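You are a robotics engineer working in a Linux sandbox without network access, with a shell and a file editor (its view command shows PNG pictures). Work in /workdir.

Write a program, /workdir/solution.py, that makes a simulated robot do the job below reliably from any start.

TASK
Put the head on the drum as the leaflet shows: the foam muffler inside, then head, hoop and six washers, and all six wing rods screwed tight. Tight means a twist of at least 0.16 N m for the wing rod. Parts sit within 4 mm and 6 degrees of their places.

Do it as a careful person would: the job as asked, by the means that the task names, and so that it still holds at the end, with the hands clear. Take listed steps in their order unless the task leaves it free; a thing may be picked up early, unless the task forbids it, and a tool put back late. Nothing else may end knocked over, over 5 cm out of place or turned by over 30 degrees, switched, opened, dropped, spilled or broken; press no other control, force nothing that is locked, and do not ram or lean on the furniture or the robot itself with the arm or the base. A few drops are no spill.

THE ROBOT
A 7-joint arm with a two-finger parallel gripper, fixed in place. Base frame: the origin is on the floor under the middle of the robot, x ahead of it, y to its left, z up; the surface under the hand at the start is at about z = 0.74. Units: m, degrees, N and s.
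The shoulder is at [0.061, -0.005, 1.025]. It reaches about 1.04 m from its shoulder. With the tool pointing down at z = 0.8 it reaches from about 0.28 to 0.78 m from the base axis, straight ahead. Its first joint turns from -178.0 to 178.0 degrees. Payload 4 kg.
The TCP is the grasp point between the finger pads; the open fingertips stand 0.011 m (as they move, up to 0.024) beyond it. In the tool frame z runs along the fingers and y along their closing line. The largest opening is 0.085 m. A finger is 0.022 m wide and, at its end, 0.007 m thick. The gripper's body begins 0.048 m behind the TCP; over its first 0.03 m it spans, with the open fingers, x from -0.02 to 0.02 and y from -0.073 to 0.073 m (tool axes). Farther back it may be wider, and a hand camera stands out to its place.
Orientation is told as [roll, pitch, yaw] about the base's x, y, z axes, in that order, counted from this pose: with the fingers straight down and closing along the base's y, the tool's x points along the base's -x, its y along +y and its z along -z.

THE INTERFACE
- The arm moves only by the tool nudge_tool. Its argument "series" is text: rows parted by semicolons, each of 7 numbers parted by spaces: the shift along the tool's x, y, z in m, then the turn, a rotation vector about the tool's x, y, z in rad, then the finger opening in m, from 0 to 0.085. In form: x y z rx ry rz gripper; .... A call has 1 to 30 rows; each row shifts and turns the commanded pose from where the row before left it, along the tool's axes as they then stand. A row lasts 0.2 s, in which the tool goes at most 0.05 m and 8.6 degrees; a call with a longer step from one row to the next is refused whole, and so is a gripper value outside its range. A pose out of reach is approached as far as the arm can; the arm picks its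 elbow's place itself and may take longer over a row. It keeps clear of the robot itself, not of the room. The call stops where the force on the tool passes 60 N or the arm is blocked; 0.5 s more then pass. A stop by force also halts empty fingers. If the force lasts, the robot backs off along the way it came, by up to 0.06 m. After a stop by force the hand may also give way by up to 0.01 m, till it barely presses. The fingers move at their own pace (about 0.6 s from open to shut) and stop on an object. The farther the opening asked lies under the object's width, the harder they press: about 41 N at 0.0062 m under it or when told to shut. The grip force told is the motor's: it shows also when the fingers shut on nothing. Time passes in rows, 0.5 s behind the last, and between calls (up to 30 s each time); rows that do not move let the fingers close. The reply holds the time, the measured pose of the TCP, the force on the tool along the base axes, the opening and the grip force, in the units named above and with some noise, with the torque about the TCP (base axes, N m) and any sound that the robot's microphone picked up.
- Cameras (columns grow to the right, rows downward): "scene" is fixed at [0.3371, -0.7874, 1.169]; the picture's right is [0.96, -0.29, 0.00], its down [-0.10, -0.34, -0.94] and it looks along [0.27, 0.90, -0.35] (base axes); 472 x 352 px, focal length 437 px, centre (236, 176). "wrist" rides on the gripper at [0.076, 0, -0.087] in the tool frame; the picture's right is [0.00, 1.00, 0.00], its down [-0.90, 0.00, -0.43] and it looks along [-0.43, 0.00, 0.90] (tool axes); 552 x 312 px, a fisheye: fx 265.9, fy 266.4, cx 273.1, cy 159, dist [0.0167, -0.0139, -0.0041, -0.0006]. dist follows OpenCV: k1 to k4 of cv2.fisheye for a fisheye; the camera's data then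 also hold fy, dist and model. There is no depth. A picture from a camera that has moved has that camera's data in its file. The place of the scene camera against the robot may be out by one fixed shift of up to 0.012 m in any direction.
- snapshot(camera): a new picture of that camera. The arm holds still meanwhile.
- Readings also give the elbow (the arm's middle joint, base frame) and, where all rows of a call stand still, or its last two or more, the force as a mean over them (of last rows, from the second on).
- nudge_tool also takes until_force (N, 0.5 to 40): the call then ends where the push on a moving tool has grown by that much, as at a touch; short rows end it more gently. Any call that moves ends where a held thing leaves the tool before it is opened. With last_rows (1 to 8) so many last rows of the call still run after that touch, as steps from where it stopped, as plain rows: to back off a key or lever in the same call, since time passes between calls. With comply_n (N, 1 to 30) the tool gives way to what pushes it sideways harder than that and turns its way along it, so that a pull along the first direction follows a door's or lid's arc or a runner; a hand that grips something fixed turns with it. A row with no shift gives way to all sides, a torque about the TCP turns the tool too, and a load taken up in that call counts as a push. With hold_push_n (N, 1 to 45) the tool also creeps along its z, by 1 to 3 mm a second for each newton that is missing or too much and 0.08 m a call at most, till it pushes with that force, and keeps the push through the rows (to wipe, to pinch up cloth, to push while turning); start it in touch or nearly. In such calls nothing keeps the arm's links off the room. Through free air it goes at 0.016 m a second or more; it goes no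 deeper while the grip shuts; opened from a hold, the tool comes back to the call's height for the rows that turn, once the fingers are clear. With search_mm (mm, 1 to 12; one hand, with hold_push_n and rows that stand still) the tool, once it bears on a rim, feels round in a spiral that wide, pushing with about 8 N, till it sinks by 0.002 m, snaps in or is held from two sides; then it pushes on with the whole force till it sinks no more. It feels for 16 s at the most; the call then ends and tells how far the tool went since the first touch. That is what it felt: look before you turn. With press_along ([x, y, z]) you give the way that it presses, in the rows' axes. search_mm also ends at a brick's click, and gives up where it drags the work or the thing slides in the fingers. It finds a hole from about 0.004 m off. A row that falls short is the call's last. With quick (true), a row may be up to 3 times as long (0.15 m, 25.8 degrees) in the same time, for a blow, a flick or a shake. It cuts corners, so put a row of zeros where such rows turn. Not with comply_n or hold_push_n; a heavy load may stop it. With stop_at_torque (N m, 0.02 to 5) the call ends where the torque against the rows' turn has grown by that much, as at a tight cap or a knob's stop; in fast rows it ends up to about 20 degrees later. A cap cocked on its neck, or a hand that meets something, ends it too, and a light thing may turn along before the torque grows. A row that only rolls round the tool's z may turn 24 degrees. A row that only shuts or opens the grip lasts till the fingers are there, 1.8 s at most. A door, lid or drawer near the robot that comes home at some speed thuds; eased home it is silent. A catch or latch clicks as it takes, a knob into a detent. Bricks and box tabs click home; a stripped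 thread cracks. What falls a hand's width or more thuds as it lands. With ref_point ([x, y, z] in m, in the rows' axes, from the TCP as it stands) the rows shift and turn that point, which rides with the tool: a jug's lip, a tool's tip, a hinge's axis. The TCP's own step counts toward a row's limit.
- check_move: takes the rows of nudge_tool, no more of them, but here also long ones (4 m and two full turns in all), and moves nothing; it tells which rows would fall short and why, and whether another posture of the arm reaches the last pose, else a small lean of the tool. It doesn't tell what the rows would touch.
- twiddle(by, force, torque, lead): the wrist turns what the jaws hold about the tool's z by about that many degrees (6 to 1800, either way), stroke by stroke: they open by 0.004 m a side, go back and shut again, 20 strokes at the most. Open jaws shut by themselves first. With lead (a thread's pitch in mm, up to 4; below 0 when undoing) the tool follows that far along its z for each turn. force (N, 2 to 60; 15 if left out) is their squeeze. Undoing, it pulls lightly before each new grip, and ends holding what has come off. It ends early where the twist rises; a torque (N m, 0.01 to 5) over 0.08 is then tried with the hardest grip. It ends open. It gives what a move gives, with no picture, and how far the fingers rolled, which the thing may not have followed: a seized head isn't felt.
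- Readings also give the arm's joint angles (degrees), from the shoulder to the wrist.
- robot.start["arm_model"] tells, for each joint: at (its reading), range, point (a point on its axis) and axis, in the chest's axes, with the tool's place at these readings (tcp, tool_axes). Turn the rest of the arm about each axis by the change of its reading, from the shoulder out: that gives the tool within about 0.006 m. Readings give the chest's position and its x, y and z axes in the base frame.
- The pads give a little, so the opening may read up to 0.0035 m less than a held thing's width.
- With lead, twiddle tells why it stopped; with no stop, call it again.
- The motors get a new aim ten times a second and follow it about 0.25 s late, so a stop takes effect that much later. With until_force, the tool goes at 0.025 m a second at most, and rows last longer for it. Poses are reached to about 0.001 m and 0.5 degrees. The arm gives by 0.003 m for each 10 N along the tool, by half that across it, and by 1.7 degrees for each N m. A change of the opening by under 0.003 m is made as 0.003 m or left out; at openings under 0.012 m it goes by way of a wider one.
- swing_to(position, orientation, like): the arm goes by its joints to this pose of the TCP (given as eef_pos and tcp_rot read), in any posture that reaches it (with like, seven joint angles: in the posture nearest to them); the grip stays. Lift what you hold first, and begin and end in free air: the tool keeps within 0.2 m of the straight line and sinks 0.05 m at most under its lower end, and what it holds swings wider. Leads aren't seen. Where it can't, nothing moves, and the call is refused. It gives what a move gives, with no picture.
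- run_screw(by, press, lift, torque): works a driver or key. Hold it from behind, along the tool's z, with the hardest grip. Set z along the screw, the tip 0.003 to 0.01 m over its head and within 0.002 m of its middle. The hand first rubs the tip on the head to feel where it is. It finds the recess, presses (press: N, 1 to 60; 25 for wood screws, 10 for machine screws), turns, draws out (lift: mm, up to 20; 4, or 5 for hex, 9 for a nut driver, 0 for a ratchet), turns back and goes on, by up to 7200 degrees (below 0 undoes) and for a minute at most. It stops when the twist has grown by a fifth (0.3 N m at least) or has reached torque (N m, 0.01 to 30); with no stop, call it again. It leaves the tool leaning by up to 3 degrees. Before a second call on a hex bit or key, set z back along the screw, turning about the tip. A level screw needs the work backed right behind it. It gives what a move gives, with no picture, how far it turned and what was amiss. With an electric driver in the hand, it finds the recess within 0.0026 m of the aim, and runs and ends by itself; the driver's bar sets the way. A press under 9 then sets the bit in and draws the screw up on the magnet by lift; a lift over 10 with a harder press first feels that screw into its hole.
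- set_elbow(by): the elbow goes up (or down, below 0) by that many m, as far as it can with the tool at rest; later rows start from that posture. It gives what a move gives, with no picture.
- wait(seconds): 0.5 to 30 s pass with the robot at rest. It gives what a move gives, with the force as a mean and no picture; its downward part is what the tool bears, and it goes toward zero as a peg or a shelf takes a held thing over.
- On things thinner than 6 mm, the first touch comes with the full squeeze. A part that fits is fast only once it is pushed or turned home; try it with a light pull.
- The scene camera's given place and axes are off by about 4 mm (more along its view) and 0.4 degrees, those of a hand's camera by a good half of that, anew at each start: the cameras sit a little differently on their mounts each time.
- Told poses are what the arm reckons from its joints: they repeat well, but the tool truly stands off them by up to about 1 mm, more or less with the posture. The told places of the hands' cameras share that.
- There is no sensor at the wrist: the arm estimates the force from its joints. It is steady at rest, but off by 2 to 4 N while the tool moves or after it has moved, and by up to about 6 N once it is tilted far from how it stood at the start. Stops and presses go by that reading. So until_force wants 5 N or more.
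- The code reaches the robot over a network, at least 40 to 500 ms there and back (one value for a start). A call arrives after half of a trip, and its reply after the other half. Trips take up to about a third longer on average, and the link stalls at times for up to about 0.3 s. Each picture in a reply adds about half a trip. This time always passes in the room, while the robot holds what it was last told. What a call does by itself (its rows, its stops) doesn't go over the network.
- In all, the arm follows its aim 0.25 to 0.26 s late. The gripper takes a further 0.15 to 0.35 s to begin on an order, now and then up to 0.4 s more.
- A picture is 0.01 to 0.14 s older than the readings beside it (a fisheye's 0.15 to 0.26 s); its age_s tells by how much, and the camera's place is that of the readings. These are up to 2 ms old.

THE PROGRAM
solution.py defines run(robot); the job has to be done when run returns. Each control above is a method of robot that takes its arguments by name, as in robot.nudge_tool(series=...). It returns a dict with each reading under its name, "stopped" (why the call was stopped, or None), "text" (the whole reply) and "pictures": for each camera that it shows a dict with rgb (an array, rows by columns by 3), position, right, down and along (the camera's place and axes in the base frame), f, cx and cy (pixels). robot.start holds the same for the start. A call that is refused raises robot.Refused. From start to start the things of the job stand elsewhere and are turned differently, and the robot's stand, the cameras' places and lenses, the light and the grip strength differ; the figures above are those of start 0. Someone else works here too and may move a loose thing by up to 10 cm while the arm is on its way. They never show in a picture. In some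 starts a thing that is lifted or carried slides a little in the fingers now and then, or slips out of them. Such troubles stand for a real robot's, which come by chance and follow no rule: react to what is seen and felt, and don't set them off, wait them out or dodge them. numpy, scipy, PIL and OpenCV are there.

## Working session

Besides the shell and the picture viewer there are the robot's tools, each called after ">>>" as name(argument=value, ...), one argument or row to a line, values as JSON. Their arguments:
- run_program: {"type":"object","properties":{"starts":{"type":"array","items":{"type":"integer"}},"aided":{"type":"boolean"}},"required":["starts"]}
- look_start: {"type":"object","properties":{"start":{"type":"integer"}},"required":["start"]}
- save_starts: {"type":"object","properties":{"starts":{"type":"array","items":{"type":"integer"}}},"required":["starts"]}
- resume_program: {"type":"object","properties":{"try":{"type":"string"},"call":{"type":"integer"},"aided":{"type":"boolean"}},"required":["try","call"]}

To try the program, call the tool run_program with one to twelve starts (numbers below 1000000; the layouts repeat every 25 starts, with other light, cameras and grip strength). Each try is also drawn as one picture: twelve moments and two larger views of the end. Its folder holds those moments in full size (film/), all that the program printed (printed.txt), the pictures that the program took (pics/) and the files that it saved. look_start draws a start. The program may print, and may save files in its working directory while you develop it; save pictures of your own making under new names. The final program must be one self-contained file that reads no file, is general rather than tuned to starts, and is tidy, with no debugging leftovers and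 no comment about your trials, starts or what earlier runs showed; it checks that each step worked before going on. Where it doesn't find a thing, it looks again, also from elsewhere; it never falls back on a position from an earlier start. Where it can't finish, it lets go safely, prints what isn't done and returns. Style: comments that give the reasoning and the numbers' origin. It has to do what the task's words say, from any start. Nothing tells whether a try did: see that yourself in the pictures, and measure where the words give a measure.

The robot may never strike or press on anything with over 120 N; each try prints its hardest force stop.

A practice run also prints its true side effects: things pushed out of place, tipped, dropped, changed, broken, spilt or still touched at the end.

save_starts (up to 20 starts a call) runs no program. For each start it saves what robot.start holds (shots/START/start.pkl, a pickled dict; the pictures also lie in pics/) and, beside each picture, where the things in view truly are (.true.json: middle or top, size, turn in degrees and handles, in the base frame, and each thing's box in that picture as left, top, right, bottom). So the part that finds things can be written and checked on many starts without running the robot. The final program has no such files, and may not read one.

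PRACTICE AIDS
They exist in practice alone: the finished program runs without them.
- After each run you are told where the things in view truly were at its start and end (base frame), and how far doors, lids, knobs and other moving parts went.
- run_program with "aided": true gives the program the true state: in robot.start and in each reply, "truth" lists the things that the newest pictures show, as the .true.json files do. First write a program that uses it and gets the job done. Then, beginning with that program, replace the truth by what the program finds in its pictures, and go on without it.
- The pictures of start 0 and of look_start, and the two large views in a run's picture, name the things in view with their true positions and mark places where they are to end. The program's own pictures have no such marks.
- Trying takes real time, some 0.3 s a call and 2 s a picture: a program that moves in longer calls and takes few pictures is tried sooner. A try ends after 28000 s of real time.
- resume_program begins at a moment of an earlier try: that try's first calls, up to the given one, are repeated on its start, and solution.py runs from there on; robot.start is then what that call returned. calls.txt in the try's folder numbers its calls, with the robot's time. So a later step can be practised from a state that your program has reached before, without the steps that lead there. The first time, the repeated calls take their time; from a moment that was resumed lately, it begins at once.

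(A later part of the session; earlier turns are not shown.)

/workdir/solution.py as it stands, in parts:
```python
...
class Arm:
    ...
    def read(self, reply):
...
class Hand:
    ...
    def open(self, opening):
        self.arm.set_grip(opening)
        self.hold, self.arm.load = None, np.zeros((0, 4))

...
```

>>> run_program(
  starts=[387,388,389,390,391,392,393,394,395,396,399,410],
)

```text
start 387: the program ran to its end; ended at 3008 s after 1399 calls; force stops 0; side effects: none; picture: runs/044_start387/film.png
truly, at the start (base frame, m): drum head middle [0.68, 0.16, 0.794], turned -90.0 degrees; foam muffler middle [0.432, -0.23, 0.77], turned -162.0 degrees; sleeve washer middle [0.516, -0.315, 0.773], turned -90.0 degrees; drum hoop middle [0.683, -0.43, 0.769], turned -90.0 degrees; sleeve washer middle [0.516, -0.36, 0.773], turned -90.0 degrees; sleeve washer middle [0.516, -0.45, 0.773], turned -90.0 degrees; sleeve washer middle [0.516, -0.405, 0.773], turned -90.0 degrees; sleeve washer middle [0.516, -0.495, 0.773], turned -90.0 degrees; sleeve washer middle [0.516, -0.54, 0.773], turned -90.0 degrees; wing rod middle [0.399, 0.254, 0.747], turned 82.0 degrees; wing rod middle [0.405, 0.136, 0.747], turned 61.0 degrees; wing rod middle [0.472, 0.28, 0.747], turned -173.0 degrees; wing rod middle [0.567, 0.013, 0.761], turned -27.0 degrees; wing rod middle [0.458, 0.148, 0.747], turned -29.0 degrees; wing rod middle [0.516, 0.082, 0.79], turned 0.0 degrees; purple towel middle [0.486, 0.423, 0.761], its own corners [[0.473, 0.338, 0.744], [0.41, 0.408, 0.745], [0.387, 0.558, 0.719], [0.662, 0.48, 0.748]], 35% lying open
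truly, at the end (base frame, m): drum head middle [0.695, -0.135, 0.824], turned -132.0 degrees; sleeve washer middle [0.815, -0.147, 0.831], turned -65.0 degrees; drum hoop middle [0.695, -0.135, 0.829], turned -96.0 degrees; sleeve washer middle [0.765, -0.037, 0.831], turned -1.0 degrees; sleeve washer middle [0.574, -0.123, 0.831], turned -65.0 degrees; sleeve washer middle [0.645, -0.025, 0.831], turned -119.0 degrees; sleeve washer middle [0.624, -0.234, 0.831], turned -21.0 degrees; sleeve washer middle [0.745, -0.245, 0.831], turned -110.0 degrees; wing rod middle [0.624, -0.233, 0.835], turned -99.0 degrees; wing rod middle [0.764, -0.037, 0.835], turned 71.0 degrees; wing rod middle [0.644, -0.025, 0.835], turned 72.0 degrees; wing rod middle [0.744, -0.245, 0.835], turned 84.0 degrees; wing rod middle [0.574, -0.123, 0.835], turned 75.0 degrees; wing rod middle [0.814, -0.147, 0.835], turned -116.0 degrees; drum shell middle [0.694, -0.135, 0.791], turned -96.0 degrees; drum work board middle [0.658, -0.135, 0.769], turned -90.0 degrees
The head is on the drum, and all six rods are tight.

start 388: the program ran to its end; ended at 2449 s after 1341 calls; force stops 0; side effects: none; picture: runs/044_start388/film.png
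truly, at the start (base frame, m): drum head middle [0.68, 0.46, 0.794], turned -90.0 degrees; foam muffler middle [0.437, 0.048, 0.77], turned 75.0 degrees; sleeve washer middle [0.516, -0.015, 0.773], turned -90.0 degrees; drum hoop middle [0.683, -0.13, 0.769], turned -90.0 degrees; sleeve washer middle [0.516, -0.06, 0.773], turned -90.0 degrees; sleeve washer middle [0.516, -0.15, 0.773], turned -90.0 degrees; sleeve washer middle [0.516, -0.105, 0.773], turned -90.0 degrees; sleeve washer middle [0.516, -0.195, 0.773], turned -90.0 degrees; sleeve washer middle [0.516, -0.24, 0.773], turned -90.0 degrees; wing rod middle [0.459, 0.454, 0.746], turned 143.0 degrees; wing rod middle [0.459, 0.589, 0.747], turned 31.0 degrees; wing rod middle [0.455, 0.513, 0.747], turned -95.0 degrees; wing rod middle [0.455, 0.335, 0.747], turned -72.0 degrees; wing rod middle [0.458, 0.422, 0.747], turned -90.0 degrees; wing rod middle [0.516, 0.382, 0.79], turned 0.0 degrees; drum work board middle [0.658, 0.165, 0.769], turned -90.0 degrees
truly, at the end (base frame, m): drum head middle [0.692, 0.169, 0.824], turned -104.0 degrees; sleeve washer middle [0.813, 0.175, 0.831], turned -82.0 degrees; drum hoop middle [0.693, 0.169, 0.829], turned -87.0 degrees; sleeve washer middle [0.747, 0.276, 0.831], turned -20.0 degrees; sleeve washer middle [0.572, 0.162, 0.831], turned -78.0 degrees; sleeve washer middle [0.626, 0.27, 0.831], turned -109.0 degrees; sleeve washer middle [0.638, 0.06, 0.831], turned -12.0 degrees; sleeve washer middle [0.759, 0.067, 0.831], turned -122.0 degrees; wing rod middle [0.746, 0.276, 0.835], turned -70.0 degrees; wing rod middle [0.637, 0.06, 0.835], turned 63.0 degrees; wing rod middle [0.758, 0.067, 0.835], turned -102.0 degrees; wing rod middle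 [0.571, 0.161, 0.835], turned -61.0 degrees; wing rod middle [0.626, 0.269, 0.835], turned -66.0 degrees; wing rod middle [0.813, 0.175, 0.835], turned -79.0 degrees; drum shell middle [0.692, 0.168, 0.791], turned -87.0 degrees; drum work board middle [0.658, 0.165, 0.769], turned -90.0 degrees
The head is on the drum, and all six rods are tight.

start 389: the program ran to its end; ended at 2816 s after 1570 calls; force stops 0; side effects: none; picture: runs/044_start389/film.png
truly, at the start (base frame, m): drum head middle [0.68, 0.26, 0.794], turned -90.0 degrees; foam muffler middle [0.427, -0.157, 0.767], turned -89.0 degrees; sleeve washer middle [0.516, -0.215, 0.773], turned -90.0 degrees; drum hoop middle [0.683, -0.33, 0.769], turned -90.0 degrees; sleeve washer middle [0.516, -0.26, 0.773], turned -90.0 degrees; sleeve washer middle [0.516, -0.35, 0.773], turned -90.0 degrees; sleeve washer middle [0.516, -0.305, 0.773], turned -90.0 degrees; sleeve washer middle [0.516, -0.395, 0.773], turned -90.0 degrees; sleeve washer middle [0.516, -0.44, 0.773], turned -90.0 degrees; wing rod middle [0.459, 0.139, 0.747], turned 132.0 degrees; wing rod middle [0.464, 0.369, 0.747], turned -5.0 degrees; wing rod middle [0.368, 0.25, 0.747], turned -26.0 degrees; wing rod middle [0.552, 0.119, 0.761], turned 132.0 degrees; wing rod middle [0.474, 0.23, 0.747], turned -22.0 degrees; wing rod middle [0.476, 0.289, 0.747], turned -30.0 degrees
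truly, at the end (base frame, m): drum head middle [0.692, -0.034, 0.824], turned -108.0 degrees; sleeve washer middle [0.813, -0.037, 0.831], turned -117.0 degrees; drum hoop middle [0.693, -0.033, 0.829], turned -32.0 degrees; sleeve washer middle [0.756, 0.07, 0.831], turned -18.0 degrees; sleeve washer middle [0.571, -0.029, 0.831], turned -54.0 degrees; sleeve washer middle [0.635, 0.074, 0.831], turned -121.0 degrees; sleeve washer middle [0.628, -0.136, 0.831], turned -17.0 degrees; sleeve washer middle [0.749, -0.14, 0.831], turned -114.0 degrees; wing rod middle [0.571, -0.029, 0.835], turned -140.0 degrees; wing rod middle [0.755, 0.07, 0.835], turned 95.0 degrees; wing rod middle [0.813, -0.037, 0.835], turned 101.0 degrees; wing rod middle [0.628, -0.136, 0.835], turned 89.0 degrees; wing rod middle [0.635, 0.074, 0.835], turned 126.0 degrees; wing rod middle [0.749, -0.14, 0.835], turned 77.0 degrees; drum shell middle [0.692, -0.033, 0.791], turned -92.0 degrees; drum work board middle [0.658, -0.035, 0.769], turned -90.0 degrees
At 1059 s, the move was stopped: stopped in row 10: the held thing left the tool; the commanded pose is now the measured one. Getting clear to try again.
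The head is on the drum, and all six rods are tight.

start 390: the program ran to its end; ended at 2570 s after 1363 calls; force stops 0; side effects: none; picture: runs/044_start390/film.png
truly, at the start (base frame, m): drum head middle [0.68, 0.46, 0.794], turned -90.0 degrees; foam muffler middle [0.526, 0.065, 0.784], turned -90.0 degrees; sleeve washer middle [0.516, -0.015, 0.773], turned -90.0 degrees; drum hoop middle [0.683, -0.13, 0.769], turned -90.0 degrees; sleeve washer middle [0.516, -0.06, 0.773], turned -90.0 degrees; sleeve washer middle [0.516, -0.15, 0.773], turned -90.0 degrees; sleeve washer middle [0.516, -0.105, 0.773], turned -90.0 degrees; sleeve washer middle [0.516, -0.195, 0.773], turned -90.0 degrees; sleeve washer middle [0.516, -0.24, 0.773], turned -90.0 degrees; wing rod middle [0.429, 0.509, 0.746], turned -177.0 degrees; wing rod middle [0.497, 0.532, 0.789], turned 83.0 degrees; wing rod middle [0.47, 0.565, 0.748], turned -139.0 degrees; wing rod middle [0.598, 0.323, 0.761], turned -108.0 degrees; wing rod middle [0.45, 0.501, 0.747], turned 6.0 degrees; wing rod middle [0.469, 0.417, 0.747], turned 6.0 degrees; drum work board middle [0.658, 0.165, 0.769], turned -90.0 degrees
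truly, at the end (base frame, m): drum head middle [0.691, 0.169, 0.824], turned -107.0 degrees; sleeve washer middle [0.812, 0.171, 0.831], turned -78.0 degrees; drum hoop middle [0.692, 0.168, 0.829], turned -89.0 degrees; sleeve washer middle [0.749, 0.274, 0.831], turned -23.0 degrees; sleeve washer middle [0.57, 0.166, 0.831], turned -68.0 degrees; sleeve washer middle [0.628, 0.272, 0.831], turned -85.0 degrees; sleeve washer middle [0.633, 0.062, 0.831], turned -43.0 degrees; sleeve washer middle [0.754, 0.065, 0.831], turned -123.0 degrees; wing rod middle [0.628, 0.272, 0.835], turned -53.0 degrees; wing rod middle [0.811, 0.171, 0.835], turned -80.0 degrees; wing rod middle [0.753, 0.065, 0.835], turned -104.0 degrees; wing rod middle [0.749, 0.274, 0.835], turned 138.0 degrees; wing rod middle [0.632, 0.062, 0.835], turned 105.0 degrees; wing rod middle [0.57, 0.166, 0.835], turned -62.0 degrees; drum shell middle [0.69, 0.168, 0.791], turned -89.0 degrees; drum work board middle [0.658, 0.165, 0.769], turned -90.0 degrees
The head is on the drum, and all six rods are tight.

start 391: the program ran to its end; ended at 3061 s after 1833 calls; force stops 0; side effects: none; picture: runs/044_start391/film.png
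truly, at the start (base frame, m): drum head middle [0.73, 0.36, 0.794], turned -90.0 degrees; foam muffler middle [0.479, -0.045, 0.77], turned -41.0 degrees; sleeve washer middle [0.566, -0.115, 0.773], turned -90.0 degrees; drum hoop middle [0.733, -0.23, 0.769], turned -90.0 degrees; sleeve washer middle [0.566, -0.16, 0.773], turned -90.0 degrees; sleeve washer middle [0.566, -0.25, 0.773], turned -90.0 degrees; sleeve washer middle [0.566, -0.205, 0.773], turned -90.0 degrees; sleeve washer middle [0.566, -0.295, 0.773], turned -90.0 degrees; sleeve washer middle [0.566, -0.34, 0.773], turned -90.0 degrees; wing rod middle [0.489, 0.315, 0.75], turned 161.0 degrees; wing rod middle [0.527, 0.385, 0.747], turned -3.0 degrees; wing rod middle [0.511, 0.373, 0.753], turned -138.0 degrees; wing rod middle [0.516, 0.188, 0.747], turned -170.0 degrees; wing rod middle [0.506, 0.46, 0.747], turned -109.0 degrees; wing rod middle [0.533, 0.245, 0.772], turned 161.0 degrees
truly, at the end (base frame, m): drum head middle [0.741, 0.067, 0.824], turned -99.0 degrees; sleeve washer middle [0.862, 0.061, 0.831], turned -65.0 degrees; drum hoop middle [0.742, 0.066, 0.829], turned -32.0 degrees; sleeve washer middle [0.806, 0.168, 0.831], turned -19.0 degrees; sleeve washer middle [0.62, 0.072, 0.831], turned -76.0 degrees; sleeve washer middle [0.685, 0.174, 0.831], turned -127.0 degrees; sleeve washer middle [0.676, -0.036, 0.831], turned -59.0 degrees; sleeve washer middle [0.797, -0.041, 0.831], turned -122.0 degrees; wing rod middle [0.861, 0.061, 0.835], turned 46.0 degrees; wing rod middle [0.684, 0.173, 0.835], turned 58.0 degrees; wing rod middle [0.797, -0.041, 0.835], turned -157.0 degrees; wing rod middle [0.805, 0.168, 0.835], turned -80.0 degrees; wing rod middle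 [0.676, -0.036, 0.835], turned -128.0 degrees; wing rod middle [0.62, 0.071, 0.835], turned 108.0 degrees; drum shell middle [0.741, 0.066, 0.791], turned -92.0 degrees; drum work board middle [0.708, 0.065, 0.769], turned -90.0 degrees
At 108 s, the fingers missed a thing. Getting clear to try again.
At 149 s, the move was stopped: stopped in row 3: the held thing left the tool; the commanded pose is now the measured one. Getting clear to try again.
At 202 s, the move was stopped: stopped in row 4: the held thing left the tool; the commanded pose is now the measured one. Getting clear to try again.
The head is on the drum, and all six rods are tight.

start 392: the program ran to its end; ended at 2685 s after 1558 calls; force stops 0; side effects: none; picture: runs/044_start392/film.png
truly, at the start (base frame, m): drum head middle [0.68, 0.26, 0.794], turned -90.0 degrees; foam muffler middle [0.508, -0.136, 0.784], turned -45.0 degrees; sleeve washer middle [0.516, -0.215, 0.773], turned -90.0 degrees; drum hoop middle [0.683, -0.33, 0.769], turned -90.0 degrees; sleeve washer middle [0.516, -0.26, 0.773], turned -90.0 degrees; sleeve washer middle [0.516, -0.35, 0.773], turned -90.0 degrees; sleeve washer middle [0.516, -0.305, 0.773], turned -90.0 degrees; sleeve washer middle [0.516, -0.395, 0.773], turned -90.0 degrees; sleeve washer middle [0.516, -0.44, 0.773], turned -90.0 degrees; wing rod middle [0.436, 0.238, 0.747], turned 99.0 degrees; wing rod middle [0.421, 0.384, 0.747], turned 43.0 degrees; wing rod middle [0.484, 0.447, 0.749], turned -101.0 degrees; wing rod middle [0.615, 0.123, 0.761], turned -90.0 degrees; wing rod middle [0.45, 0.292, 0.747], turned 143.0 degrees; wing rod middle [0.516, 0.182, 0.79], turned 0.0 degrees; drum shell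 middle [0.693, -0.035, 0.791], turned -90.0 degrees
truly, at the end (base frame, m): drum head middle [0.692, -0.039, 0.824], turned -111.0 degrees; sleeve washer middle [0.813, -0.036, 0.831], turned -40.0 degrees; drum hoop middle [0.692, -0.039, 0.829], turned -29.0 degrees; sleeve washer middle [0.75, 0.067, 0.831], turned 6.0 degrees; sleeve washer middle [0.571, -0.042, 0.831], turned -72.0 degrees; sleeve washer middle [0.629, 0.064, 0.831], turned -114.0 degrees; sleeve washer middle [0.634, -0.145, 0.831], turned 12.0 degrees; sleeve washer middle [0.755, -0.142, 0.831], turned -106.0 degrees; wing rod middle [0.749, 0.067, 0.835], turned 83.0 degrees; wing rod middle [0.633, -0.145, 0.835], turned -11.0 degrees; wing rod middle [0.57, -0.042, 0.835], turned -137.0 degrees; wing rod middle [0.628, 0.064, 0.835], turned 69.0 degrees; wing rod middle [0.754, -0.142, 0.835], turned 81.0 degrees; wing rod middle [0.812, -0.036, 0.835], turned -106.0 degrees; drum shell middle [0.691, -0.039, 0.791], turned -89.0 degrees; drum work board middle [0.658, -0.035, 0.769], turned -90.0 degrees
At 477 s, the move was stopped: stopped in row 7: the held thing left the tool; the commanded pose is now the measured one. Getting clear to try again.
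At 725 s, the fingers missed a thing. Getting clear to try again.
At 894 s, the move was stopped: stopped in row 6: the held thing left the tool; the commanded pose is now the measured one. Getting clear to try again.
At 1787 s, a rod didn't go through its washer. Getting clear to try again.
The head is on the drum, and all six rods are tight.

start 393: the program ran to its end; ended at 2385 s after 1234 calls; force stops 0; side effects: none; picture: runs/044_start393/film.png
truly, at the start (base frame, m): drum head middle [0.68, 0.36, 0.794], turned -90.0 degrees; foam muffler middle [0.526, -0.035, 0.784], turned -90.0 degrees; sleeve washer middle [0.516, -0.115, 0.773], turned -90.0 degrees; drum hoop middle [0.683, -0.23, 0.769], turned -90.0 degrees; sleeve washer middle [0.516, -0.16, 0.773], turned -90.0 degrees; sleeve washer middle [0.516, -0.25, 0.773], turned -90.0 degrees; sleeve washer middle [0.516, -0.205, 0.773], turned -90.0 degrees; sleeve washer middle [0.516, -0.295, 0.773], turned -90.0 degrees; sleeve washer middle [0.516, -0.34, 0.773], turned -90.0 degrees; wing rod middle [0.408, 0.301, 0.747], turned -34.0 degrees; wing rod middle [0.48, 0.526, 0.748], turned -165.0 degrees; wing rod middle [0.516, 0.423, 0.79], turned 0.0 degrees; wing rod middle [0.516, 0.235, 0.79], turned 0.0 degrees; wing rod middle [0.398, 0.408, 0.747], turned 76.0 degrees; wing rod middle [0.516, 0.282, 0.79], turned 0.0 degrees; drum work board middle [0.658, 0.065, 0.769], turned -90.0 degrees
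truly, at the end (base frame, m): drum head middle [0.692, 0.067, 0.824], turned -114.0 degrees; sleeve washer middle [0.813, 0.065, 0.831], turned -62.0 degrees; drum hoop middle [0.693, 0.067, 0.829], turned -31.0 degrees; sleeve washer middle [0.755, 0.171, 0.831], turned -17.0 degrees; sleeve washer middle [0.571, 0.07, 0.831], turned -80.0 degrees; sleeve washer middle [0.634, 0.173, 0.831], turned -100.0 degrees; sleeve washer middle [0.63, -0.037, 0.831], turned -48.0 degrees; sleeve washer middle [0.751, -0.039, 0.831], turned -116.0 degrees; wing rod middle [0.629, -0.037, 0.835], turned 83.0 degrees; wing rod middle [0.75, -0.039, 0.835], turned 85.0 degrees; wing rod middle [0.754, 0.171, 0.835], turned -63.0 degrees; wing rod middle [0.57, 0.069, 0.835], turned -40.0 degrees; wing rod middle [0.633, 0.173, 0.835], turned 75.0 degrees; wing rod middle [0.812, 0.065, 0.835], turned -87.0 degrees; drum shell middle [0.691, 0.067, 0.791], turned -91.0 degrees; drum work board middle [0.658, 0.065, 0.769], turned -90.0 degrees
The head is on the drum, and all six rods are tight.

start 394: the program ran to its end; ended at 2257 s after 1349 calls; force stops 0; side effects: none; picture: runs/044_start394/film.png
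truly, at the start (base frame, m): drum head middle [0.73, 0.36, 0.794], turned -90.0 degrees; foam muffler middle [0.47, -0.067, 0.77], turned -1.0 degrees; sleeve washer middle [0.566, -0.115, 0.773], turned -90.0 degrees; drum hoop middle [0.733, -0.23, 0.769], turned -90.0 degrees; sleeve washer middle [0.566, -0.16, 0.773], turned -90.0 degrees; sleeve washer middle [0.566, -0.25, 0.773], turned -90.0 degrees; sleeve washer middle [0.566, -0.205, 0.773], turned -90.0 degrees; sleeve washer middle [0.566, -0.295, 0.773], turned -90.0 degrees; sleeve washer middle [0.566, -0.34, 0.773], turned -90.0 degrees; wing rod middle [0.499, 0.385, 0.747], turned 81.0 degrees; wing rod middle [0.426, 0.462, 0.747], turned -143.0 degrees; wing rod middle [0.489, 0.326, 0.747], turned 179.0 degrees; wing rod middle [0.617, 0.212, 0.761], turned -48.0 degrees; wing rod middle [0.499, 0.484, 0.747], turned -122.0 degrees; wing rod middle [0.517, 0.282, 0.747], turned -130.0 degrees
truly, at the end (base frame, m): drum head middle [0.739, 0.068, 0.824], turned -113.0 degrees; sleeve washer middle [0.86, 0.069, 0.831], turned 74.0 degrees; drum hoop middle [0.74, 0.068, 0.829], turned -30.0 degrees; sleeve washer middle [0.799, 0.173, 0.831], turned -7.0 degrees; sleeve washer middle [0.618, 0.067, 0.831], turned -57.0 degrees; sleeve washer middle [0.678, 0.172, 0.831], turned -148.0 degrees; sleeve washer middle [0.679, -0.037, 0.831], turned -25.0 degrees; sleeve washer middle [0.8, -0.037, 0.831], turned -119.0 degrees; wing rod middle [0.677, 0.172, 0.835], turned -76.0 degrees; wing rod middle [0.799, -0.037, 0.835], turned 84.0 degrees; wing rod middle [0.617, 0.067, 0.835], turned 123.0 degrees; wing rod middle [0.798, 0.173, 0.835], turned 101.0 degrees; wing rod middle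 [0.678, -0.037, 0.835], turned 7.0 degrees; wing rod middle [0.859, 0.068, 0.835], turned -88.0 degrees; drum shell middle [0.738, 0.068, 0.791], turned -90.0 degrees; drum work board middle [0.708, 0.065, 0.769], turned -90.0 degrees
The head is on the drum, and all six rods are tight.

start 395: the program ran to its end; ended at 2438 s after 1396 calls; force stops 0; side effects: none; picture: runs/044_start395/film.png
truly, at the start (base frame, m): drum head middle [0.73, 0.31, 0.794], turned -90.0 degrees; foam muffler middle [0.471, 0.166, 0.77], turned -69.0 degrees; sleeve washer middle [0.566, -0.165, 0.773], turned -90.0 degrees; drum hoop middle [0.733, -0.28, 0.769], turned -90.0 degrees; sleeve washer middle [0.566, -0.21, 0.773], turned -90.0 degrees; sleeve washer middle [0.566, -0.3, 0.773], turned -90.0 degrees; sleeve washer middle [0.566, -0.255, 0.773], turned -90.0 degrees; sleeve washer middle [0.566, -0.345, 0.773], turned -90.0 degrees; sleeve washer middle [0.566, -0.39, 0.773], turned -90.0 degrees; wing rod middle [0.479, 0.34, 0.747], turned 153.0 degrees; wing rod middle [0.45, 0.396, 0.747], turned -41.0 degrees; wing rod middle [0.496, 0.446, 0.747], turned 134.0 degrees; wing rod middle [0.67, 0.169, 0.761], turned -34.0 degrees; wing rod middle [0.535, 0.346, 0.772], turned -31.0 degrees; purple towel middle [0.536, 0.573, 0.761], its own corners [[0.523, 0.488, 0.744], [0.46, 0.558, 0.745], [0.437, 0.708, 0.719], [0.712, 0.63, 0.748]], 35% lying open
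truly, at the end (base frame, m): drum head middle [0.739, 0.016, 0.824], turned -101.0 degrees; sleeve washer middle [0.859, 0.012, 0.831], turned -72.0 degrees; drum hoop middle [0.739, 0.016, 0.829], turned -32.0 degrees; sleeve washer middle [0.801, 0.119, 0.831], turned -16.0 degrees; sleeve washer middle [0.617, 0.019, 0.831], turned -75.0 degrees; sleeve washer middle [0.68, 0.122, 0.831], turned -120.0 degrees; sleeve washer middle [0.675, -0.088, 0.831], turned -17.0 degrees; sleeve washer middle [0.796, -0.091, 0.831], turned -138.0 degrees; wing rod middle [0.674, -0.088, 0.835], turned -157.0 degrees; wing rod middle [0.68, 0.122, 0.835], turned 116.0 degrees; wing rod middle [0.616, 0.019, 0.835], turned -75.0 degrees; wing rod middle [0.858, 0.012, 0.835], turned -76.0 degrees; wing rod middle [0.795, -0.091, 0.835], turned 6.0 degrees; wing rod middle [0.801, 0.119, 0.835], turned 128.0 degrees; drum shell middle [0.737, 0.015, 0.791], turned -92.0 degrees; drum work board middle [0.708, 0.015, 0.769], turned -90.0 degrees
At 728 s, the move was stopped: stopped in row 11: the held thing left the tool; the commanded pose is now the measured one. Getting clear to try again.
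The head is on the drum, and all six rods are tight.

start 396: the program ran to its end; ended at 2344 s after 1414 calls; force stops 0; side effects: none; picture: runs/044_start396/film.png
truly, at the start (base frame, m): drum head middle [0.68, 0.46, 0.794], turned -90.0 degrees; foam muffler middle [0.533, 0.067, 0.784], turned -89.0 degrees; sleeve washer middle [0.516, -0.015, 0.773], turned -90.0 degrees; drum hoop middle [0.683, -0.13, 0.769], turned -90.0 degrees; sleeve washer middle [0.516, -0.06, 0.773], turned -90.0 degrees; sleeve washer middle [0.516, -0.15, 0.773], turned -90.0 degrees; sleeve washer middle [0.516, -0.105, 0.773], turned -90.0 degrees; sleeve washer middle [0.516, -0.195, 0.773], turned -90.0 degrees; sleeve washer middle [0.516, -0.24, 0.773], turned -90.0 degrees; wing rod middle [0.49, 0.606, 0.747], turned -40.0 degrees; wing rod middle [0.462, 0.485, 0.747], turned -128.0 degrees; wing rod middle [0.465, 0.422, 0.75], turned -82.0 degrees; wing rod middle [0.475, 0.041, 0.752], turned -100.0 degrees; wing rod middle [0.516, 0.476, 0.79], turned 0.0 degrees; wing rod middle [0.63, 0.322, 0.761], turned -55.0 degrees; drum work board middle [0.658, 0.165, 0.769], turned -90.0 degrees
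truly, at the end (base frame, m): drum head middle [0.691, 0.166, 0.824], turned -96.0 degrees; sleeve washer middle [0.812, 0.172, 0.831], turned -59.0 degrees; drum hoop middle [0.692, 0.165, 0.829], turned -87.0 degrees; sleeve washer middle [0.746, 0.273, 0.831], turned -15.0 degrees; sleeve washer middle [0.571, 0.158, 0.831], turned -86.0 degrees; sleeve washer middle [0.625, 0.267, 0.831], turned -170.0 degrees; sleeve washer middle [0.637, 0.057, 0.831], turned -30.0 degrees; sleeve washer middle [0.758, 0.065, 0.831], turned -120.0 degrees; wing rod middle [0.637, 0.057, 0.835], turned 123.0 degrees; wing rod middle [0.57, 0.158, 0.835], turned 150.0 degrees; wing rod middle [0.745, 0.274, 0.835], turned -99.0 degrees; wing rod middle [0.812, 0.172, 0.835], turned -105.0 degrees; wing rod middle [0.758, 0.064, 0.835], turned -86.0 degrees; wing rod middle [0.624, 0.266, 0.835], turned 114.0 degrees; drum shell middle [0.691, 0.165, 0.791], turned -87.0 degrees; drum work board middle [0.658, 0.165, 0.769], turned -90.0 degrees
At 286 s, the move was stopped: stopped in row 7: the held thing left the tool; the commanded pose is now the measured one. Getting clear to try again.
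The head is on the drum, and all six rods are tight.

start 399: the program ran to its end; ended at 2393 s after 1463 calls; force stops 0; side effects: none; picture: runs/044_start399/film.png
truly, at the start (base frame, m): drum head middle [0.73, 0.31, 0.794], turned -90.0 degrees; foam muffler middle [0.512, -0.097, 0.777], turned 150.0 degrees; sleeve washer middle [0.566, -0.165, 0.773], turned -90.0 degrees; drum hoop middle [0.733, -0.28, 0.769], turned -90.0 degrees; sleeve washer middle [0.566, -0.21, 0.773], turned -90.0 degrees; sleeve washer middle [0.566, -0.3, 0.773], turned -90.0 degrees; sleeve washer middle [0.566, -0.255, 0.773], turned -90.0 degrees; sleeve washer middle [0.566, -0.345, 0.773], turned -90.0 degrees; sleeve washer middle [0.566, -0.39, 0.773], turned -90.0 degrees; wing rod middle [0.539, 0.366, 0.772], turned -63.0 degrees; wing rod middle [0.555, 0.473, 0.746], turned 142.0 degrees; wing rod middle [0.45, 0.42, 0.747], turned -24.0 degrees; wing rod middle [0.633, 0.169, 0.761], turned -8.0 degrees; wing rod middle [0.457, 0.234, 0.747], turned 108.0 degrees; wing rod middle [0.511, 0.215, 0.751], turned -176.0 degrees
truly, at the end (base frame, m): drum head middle [0.737, 0.015, 0.824], turned -114.0 degrees; sleeve washer middle [0.858, 0.015, 0.831], turned -69.0 degrees; drum hoop middle [0.738, 0.015, 0.829], turned -30.0 degrees; sleeve washer middle [0.798, 0.12, 0.831], turned -14.0 degrees; sleeve washer middle [0.616, 0.015, 0.831], turned -68.0 degrees; sleeve washer middle [0.677, 0.12, 0.831], turned -86.0 degrees; sleeve washer middle [0.677, -0.09, 0.831], turned 8.0 degrees; sleeve washer middle [0.798, -0.09, 0.831], turned -118.0 degrees; wing rod middle [0.797, -0.09, 0.835], turned -83.0 degrees; wing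 rod middle [0.676, 0.12, 0.835], turned -79.0 degrees; wing rod middle [0.858, 0.015, 0.835], turned -89.0 degrees; wing rod middle [0.797, 0.12, 0.835], turned 99.0 degrees; wing rod middle [0.676, -0.09, 0.835], turned -100.0 degrees; wing rod middle [0.616, 0.015, 0.835], turned 61.0 degrees; drum shell middle [0.737, 0.015, 0.791], turned -90.0 degrees; drum work board middle [0.708, 0.015, 0.769], turned -90.0 degrees
At 111 s, the move was stopped: stopped in row 7: the held thing left the tool; the commanded pose is now the measured one. Getting clear to try again.
At 192 s, the move was stopped: stopped in row 5: the held thing left the tool; the commanded pose is now the measured one. Getting clear to try again.
The head is on the drum, and all six rods are tight.

start 410: the program ran to its end; ended at 2566 s after 1381 calls; force stops 0; side effects: none; picture: runs/044_start410/film.png
truly, at the start (base frame, m): drum head middle [0.68, 0.26, 0.794], turned -90.0 degrees; foam muffler middle [0.446, -0.161, 0.77], turned -140.0 degrees; sleeve washer middle [0.516, -0.215, 0.773], turned -90.0 degrees; drum hoop middle [0.683, -0.33, 0.769], turned -90.0 degrees; sleeve washer middle [0.516, -0.26, 0.773], turned -90.0 degrees; sleeve washer middle [0.516, -0.35, 0.773], turned -90.0 degrees; sleeve washer middle [0.516, -0.305, 0.773], turned -90.0 degrees; sleeve washer middle [0.516, -0.395, 0.773], turned -90.0 degrees; sleeve washer middle [0.516, -0.44, 0.773], turned -90.0 degrees; wing rod middle [0.432, 0.424, 0.746], turned -16.0 degrees; wing rod middle [0.457, 0.362, 0.747], turned 16.0 degrees; wing rod middle [0.4, 0.335, 0.747], turned -12.0 degrees; wing rod middle [0.516, 0.135, 0.79], turned 0.0 degrees; wing rod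 middle [0.449, 0.254, 0.747], turned 19.0 degrees; wing rod middle [0.516, 0.182, 0.79], turned 0.0 degrees; drum work board middle [0.658, -0.035, 0.769], turned -90.0 degrees
truly, at the end (base frame, m): drum head middle [0.69, -0.038, 0.824], turned -112.0 degrees; sleeve washer middle [0.811, -0.038, 0.831], turned -135.0 degrees; drum hoop middle [0.69, -0.038, 0.829], turned -30.0 degrees; sleeve washer middle [0.75, 0.067, 0.831], turned -61.0 degrees; sleeve washer middle [0.569, -0.038, 0.831], turned -57.0 degrees; sleeve washer middle [0.629, 0.067, 0.831], turned -118.0 degrees; sleeve washer middle [0.63, -0.143, 0.831], turned -3.0 degrees; sleeve washer middle [0.751, -0.143, 0.831], turned -102.0 degrees; wing rod middle [0.75, -0.143, 0.835], turned -100.0 degrees; wing rod middle [0.749, 0.067, 0.835], turned 112.0 degrees; wing rod middle [0.629, -0.143, 0.835], turned -88.0 degrees; wing rod middle [0.568, -0.038, 0.835], turned -63.0 degrees; wing rod middle [0.628, 0.067, 0.835], turned 113.0 degrees; wing rod middle [0.81, -0.038, 0.835], turned -107.0 degrees; drum shell middle [0.689, -0.038, 0.791], turned -90.0 degrees; drum work board middle [0.658, -0.035, 0.769], turned -90.0 degrees
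The head is on the drum, and all six rods are tight.
```

```bash
cd /workdir && cmp solution.py /tmp/sol_044.py && echo same && python3 -c "import ast;ast.parse(open('solution.py').read());print('parses')" && wc -l solution.py && grep -nE "open\(|pickle|truth|\.load\(|imread|imwrite" solution.py | head; ls -d runs/044_*; for d in runs/044_*; do echo "== $d"; cat $d/printed.txt | cut -c1-170 | tail -n 25; done
```

```text
same
parses
2676 solution.py
1820:                self.hold, arm.load = hold, hold.load()
1845:    def open(self, opening):
1850:        self.open(opening)
1890:        self.open(max(arm.opening + 0.006, 0.03))
2523:        hand.open(self.WIDE)
runs/044_start387
runs/044_start388
runs/044_start389
runs/044_start390
runs/044_start391
runs/044_start392
runs/044_start393
runs/044_start394
runs/044_start395
runs/044_start396
runs/044_start399
runs/044_start410
== runs/044_start387
The head is on the drum, and all six rods are tight.
== runs/044_start388
The head is on the drum, and all six rods are tight.
== runs/044_start389
At 1059 s, the move was stopped: stopped in row 10: the held thing left the tool; the commanded pose is now the measured one. Getting clear to try again.
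The head is on the drum, and all six rods are tight.
== runs/044_start390
The head is on the drum, and all six rods are tight.
== runs/044_start391
At 108 s, the fingers missed a thing. Getting clear to try again.
At 149 s, the move was stopped: stopped in row 3: the held thing left the tool; the commanded pose is now the measured one. Getting clear to try again.
At 202 s, the move was stopped: stopped in row 4: the held thing left the tool; the commanded pose is now the measured one. Getting clear to try again.
The head is on the drum, and all six rods are tight.
== runs/044_start392
At 477 s, the move was stopped: stopped in row 7: the held thing left the tool; the commanded pose is now the measured one. Getting clear to try again.
At 725 s, the fingers missed a thing. Getting clear to try again.
At 894 s, the move was stopped: stopped in row 6: the held thing left the tool; the commanded pose is now the measured one. Getting clear to try again.
At 1787 s, a rod didn't go through its washer. Getting clear to try again.
The head is on the drum, and all six rods are tight.
== runs/044_start393
The head is on the drum, and all six rods are tight.
== runs/044_start394
The head is on the drum, and all six rods are tight.
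== runs/044_start395
At 728 s, the move was stopped: stopped in row 11: the held thing left the tool; the commanded pose is now the measured one. Getting clear to try again.
The head is on the drum, and all six rods are tight.
== runs/044_start396
At 286 s, the move was stopped: stopped in row 7: the held thing left the tool; the commanded pose is now the measured one. Getting clear to try again.
The head is on the drum, and all six rods are tight.
== runs/044_start399
At 111 s, the move was stopped: stopped in row 7: the held thing left the tool; the commanded pose is now the measured one. Getting clear to try again.
At 192 s, the move was stopped: stopped in row 5: the held thing left the tool; the commanded pose is now the measured one. Getting clear to try again.
The head is on the drum, and all six rods are tight.
== runs/044_start410
The head is on the drum, and all six rods are tight.
```

```bash
cd /workdir && ls runs/044_start410 runs/044_start410/film 2>/dev/null | head -40
```

```text
runs/044_start410:
calls.txt
film
film.png
pics
printed.txt
solution.py

runs/044_start410/film:
00_0s.png
01_62s.png
02_141s.png
03_227s.png
04_362s.png
05_688s.png
06_847s.png
07_1159s.png
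08_1427s.png
09_1759s.png
10_2401s.png
11_2566s.png
```

View /workdir/runs/044_start392/film.png

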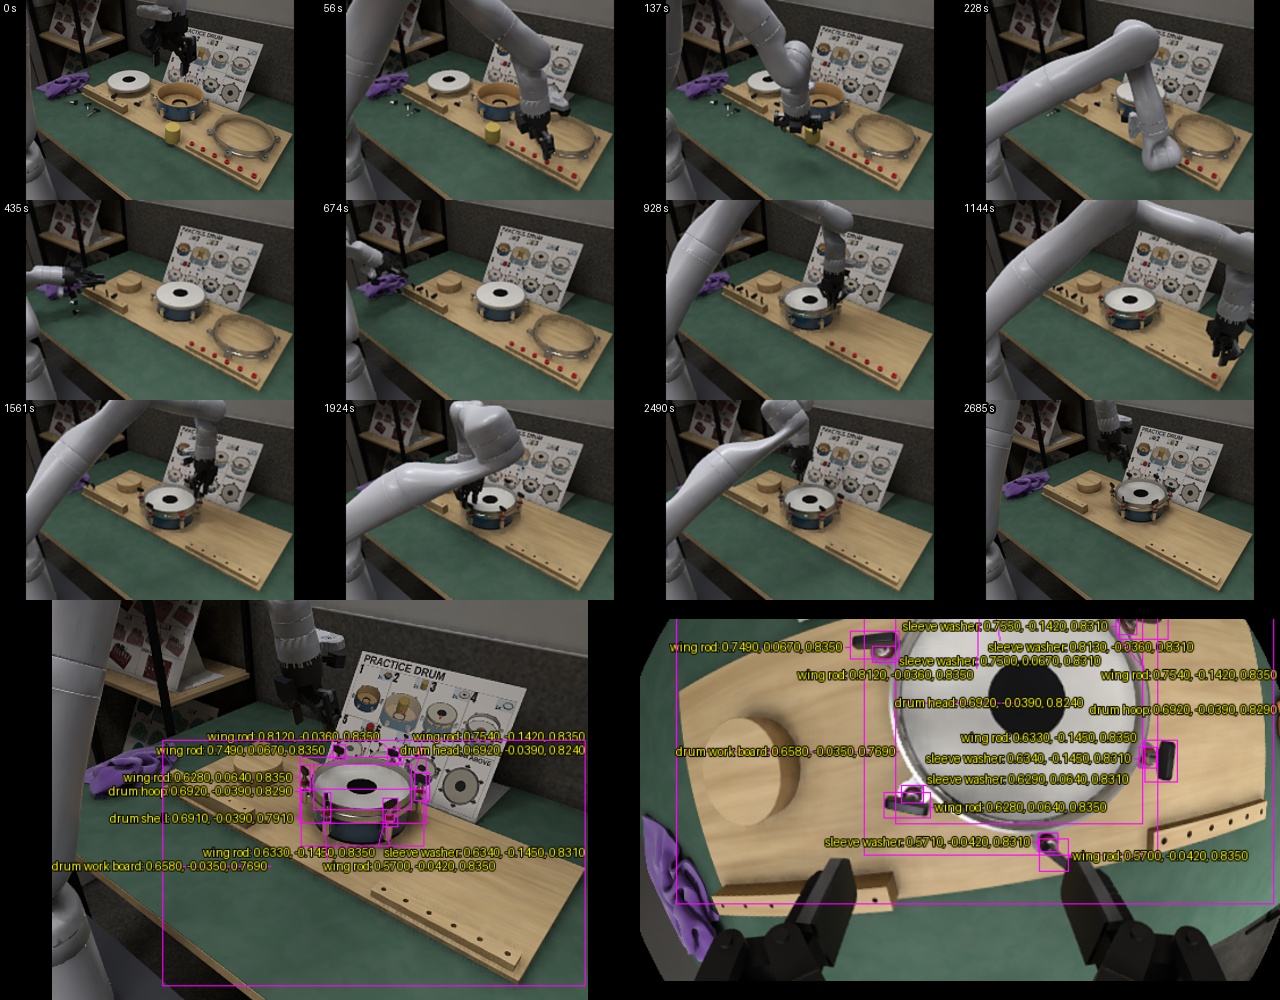

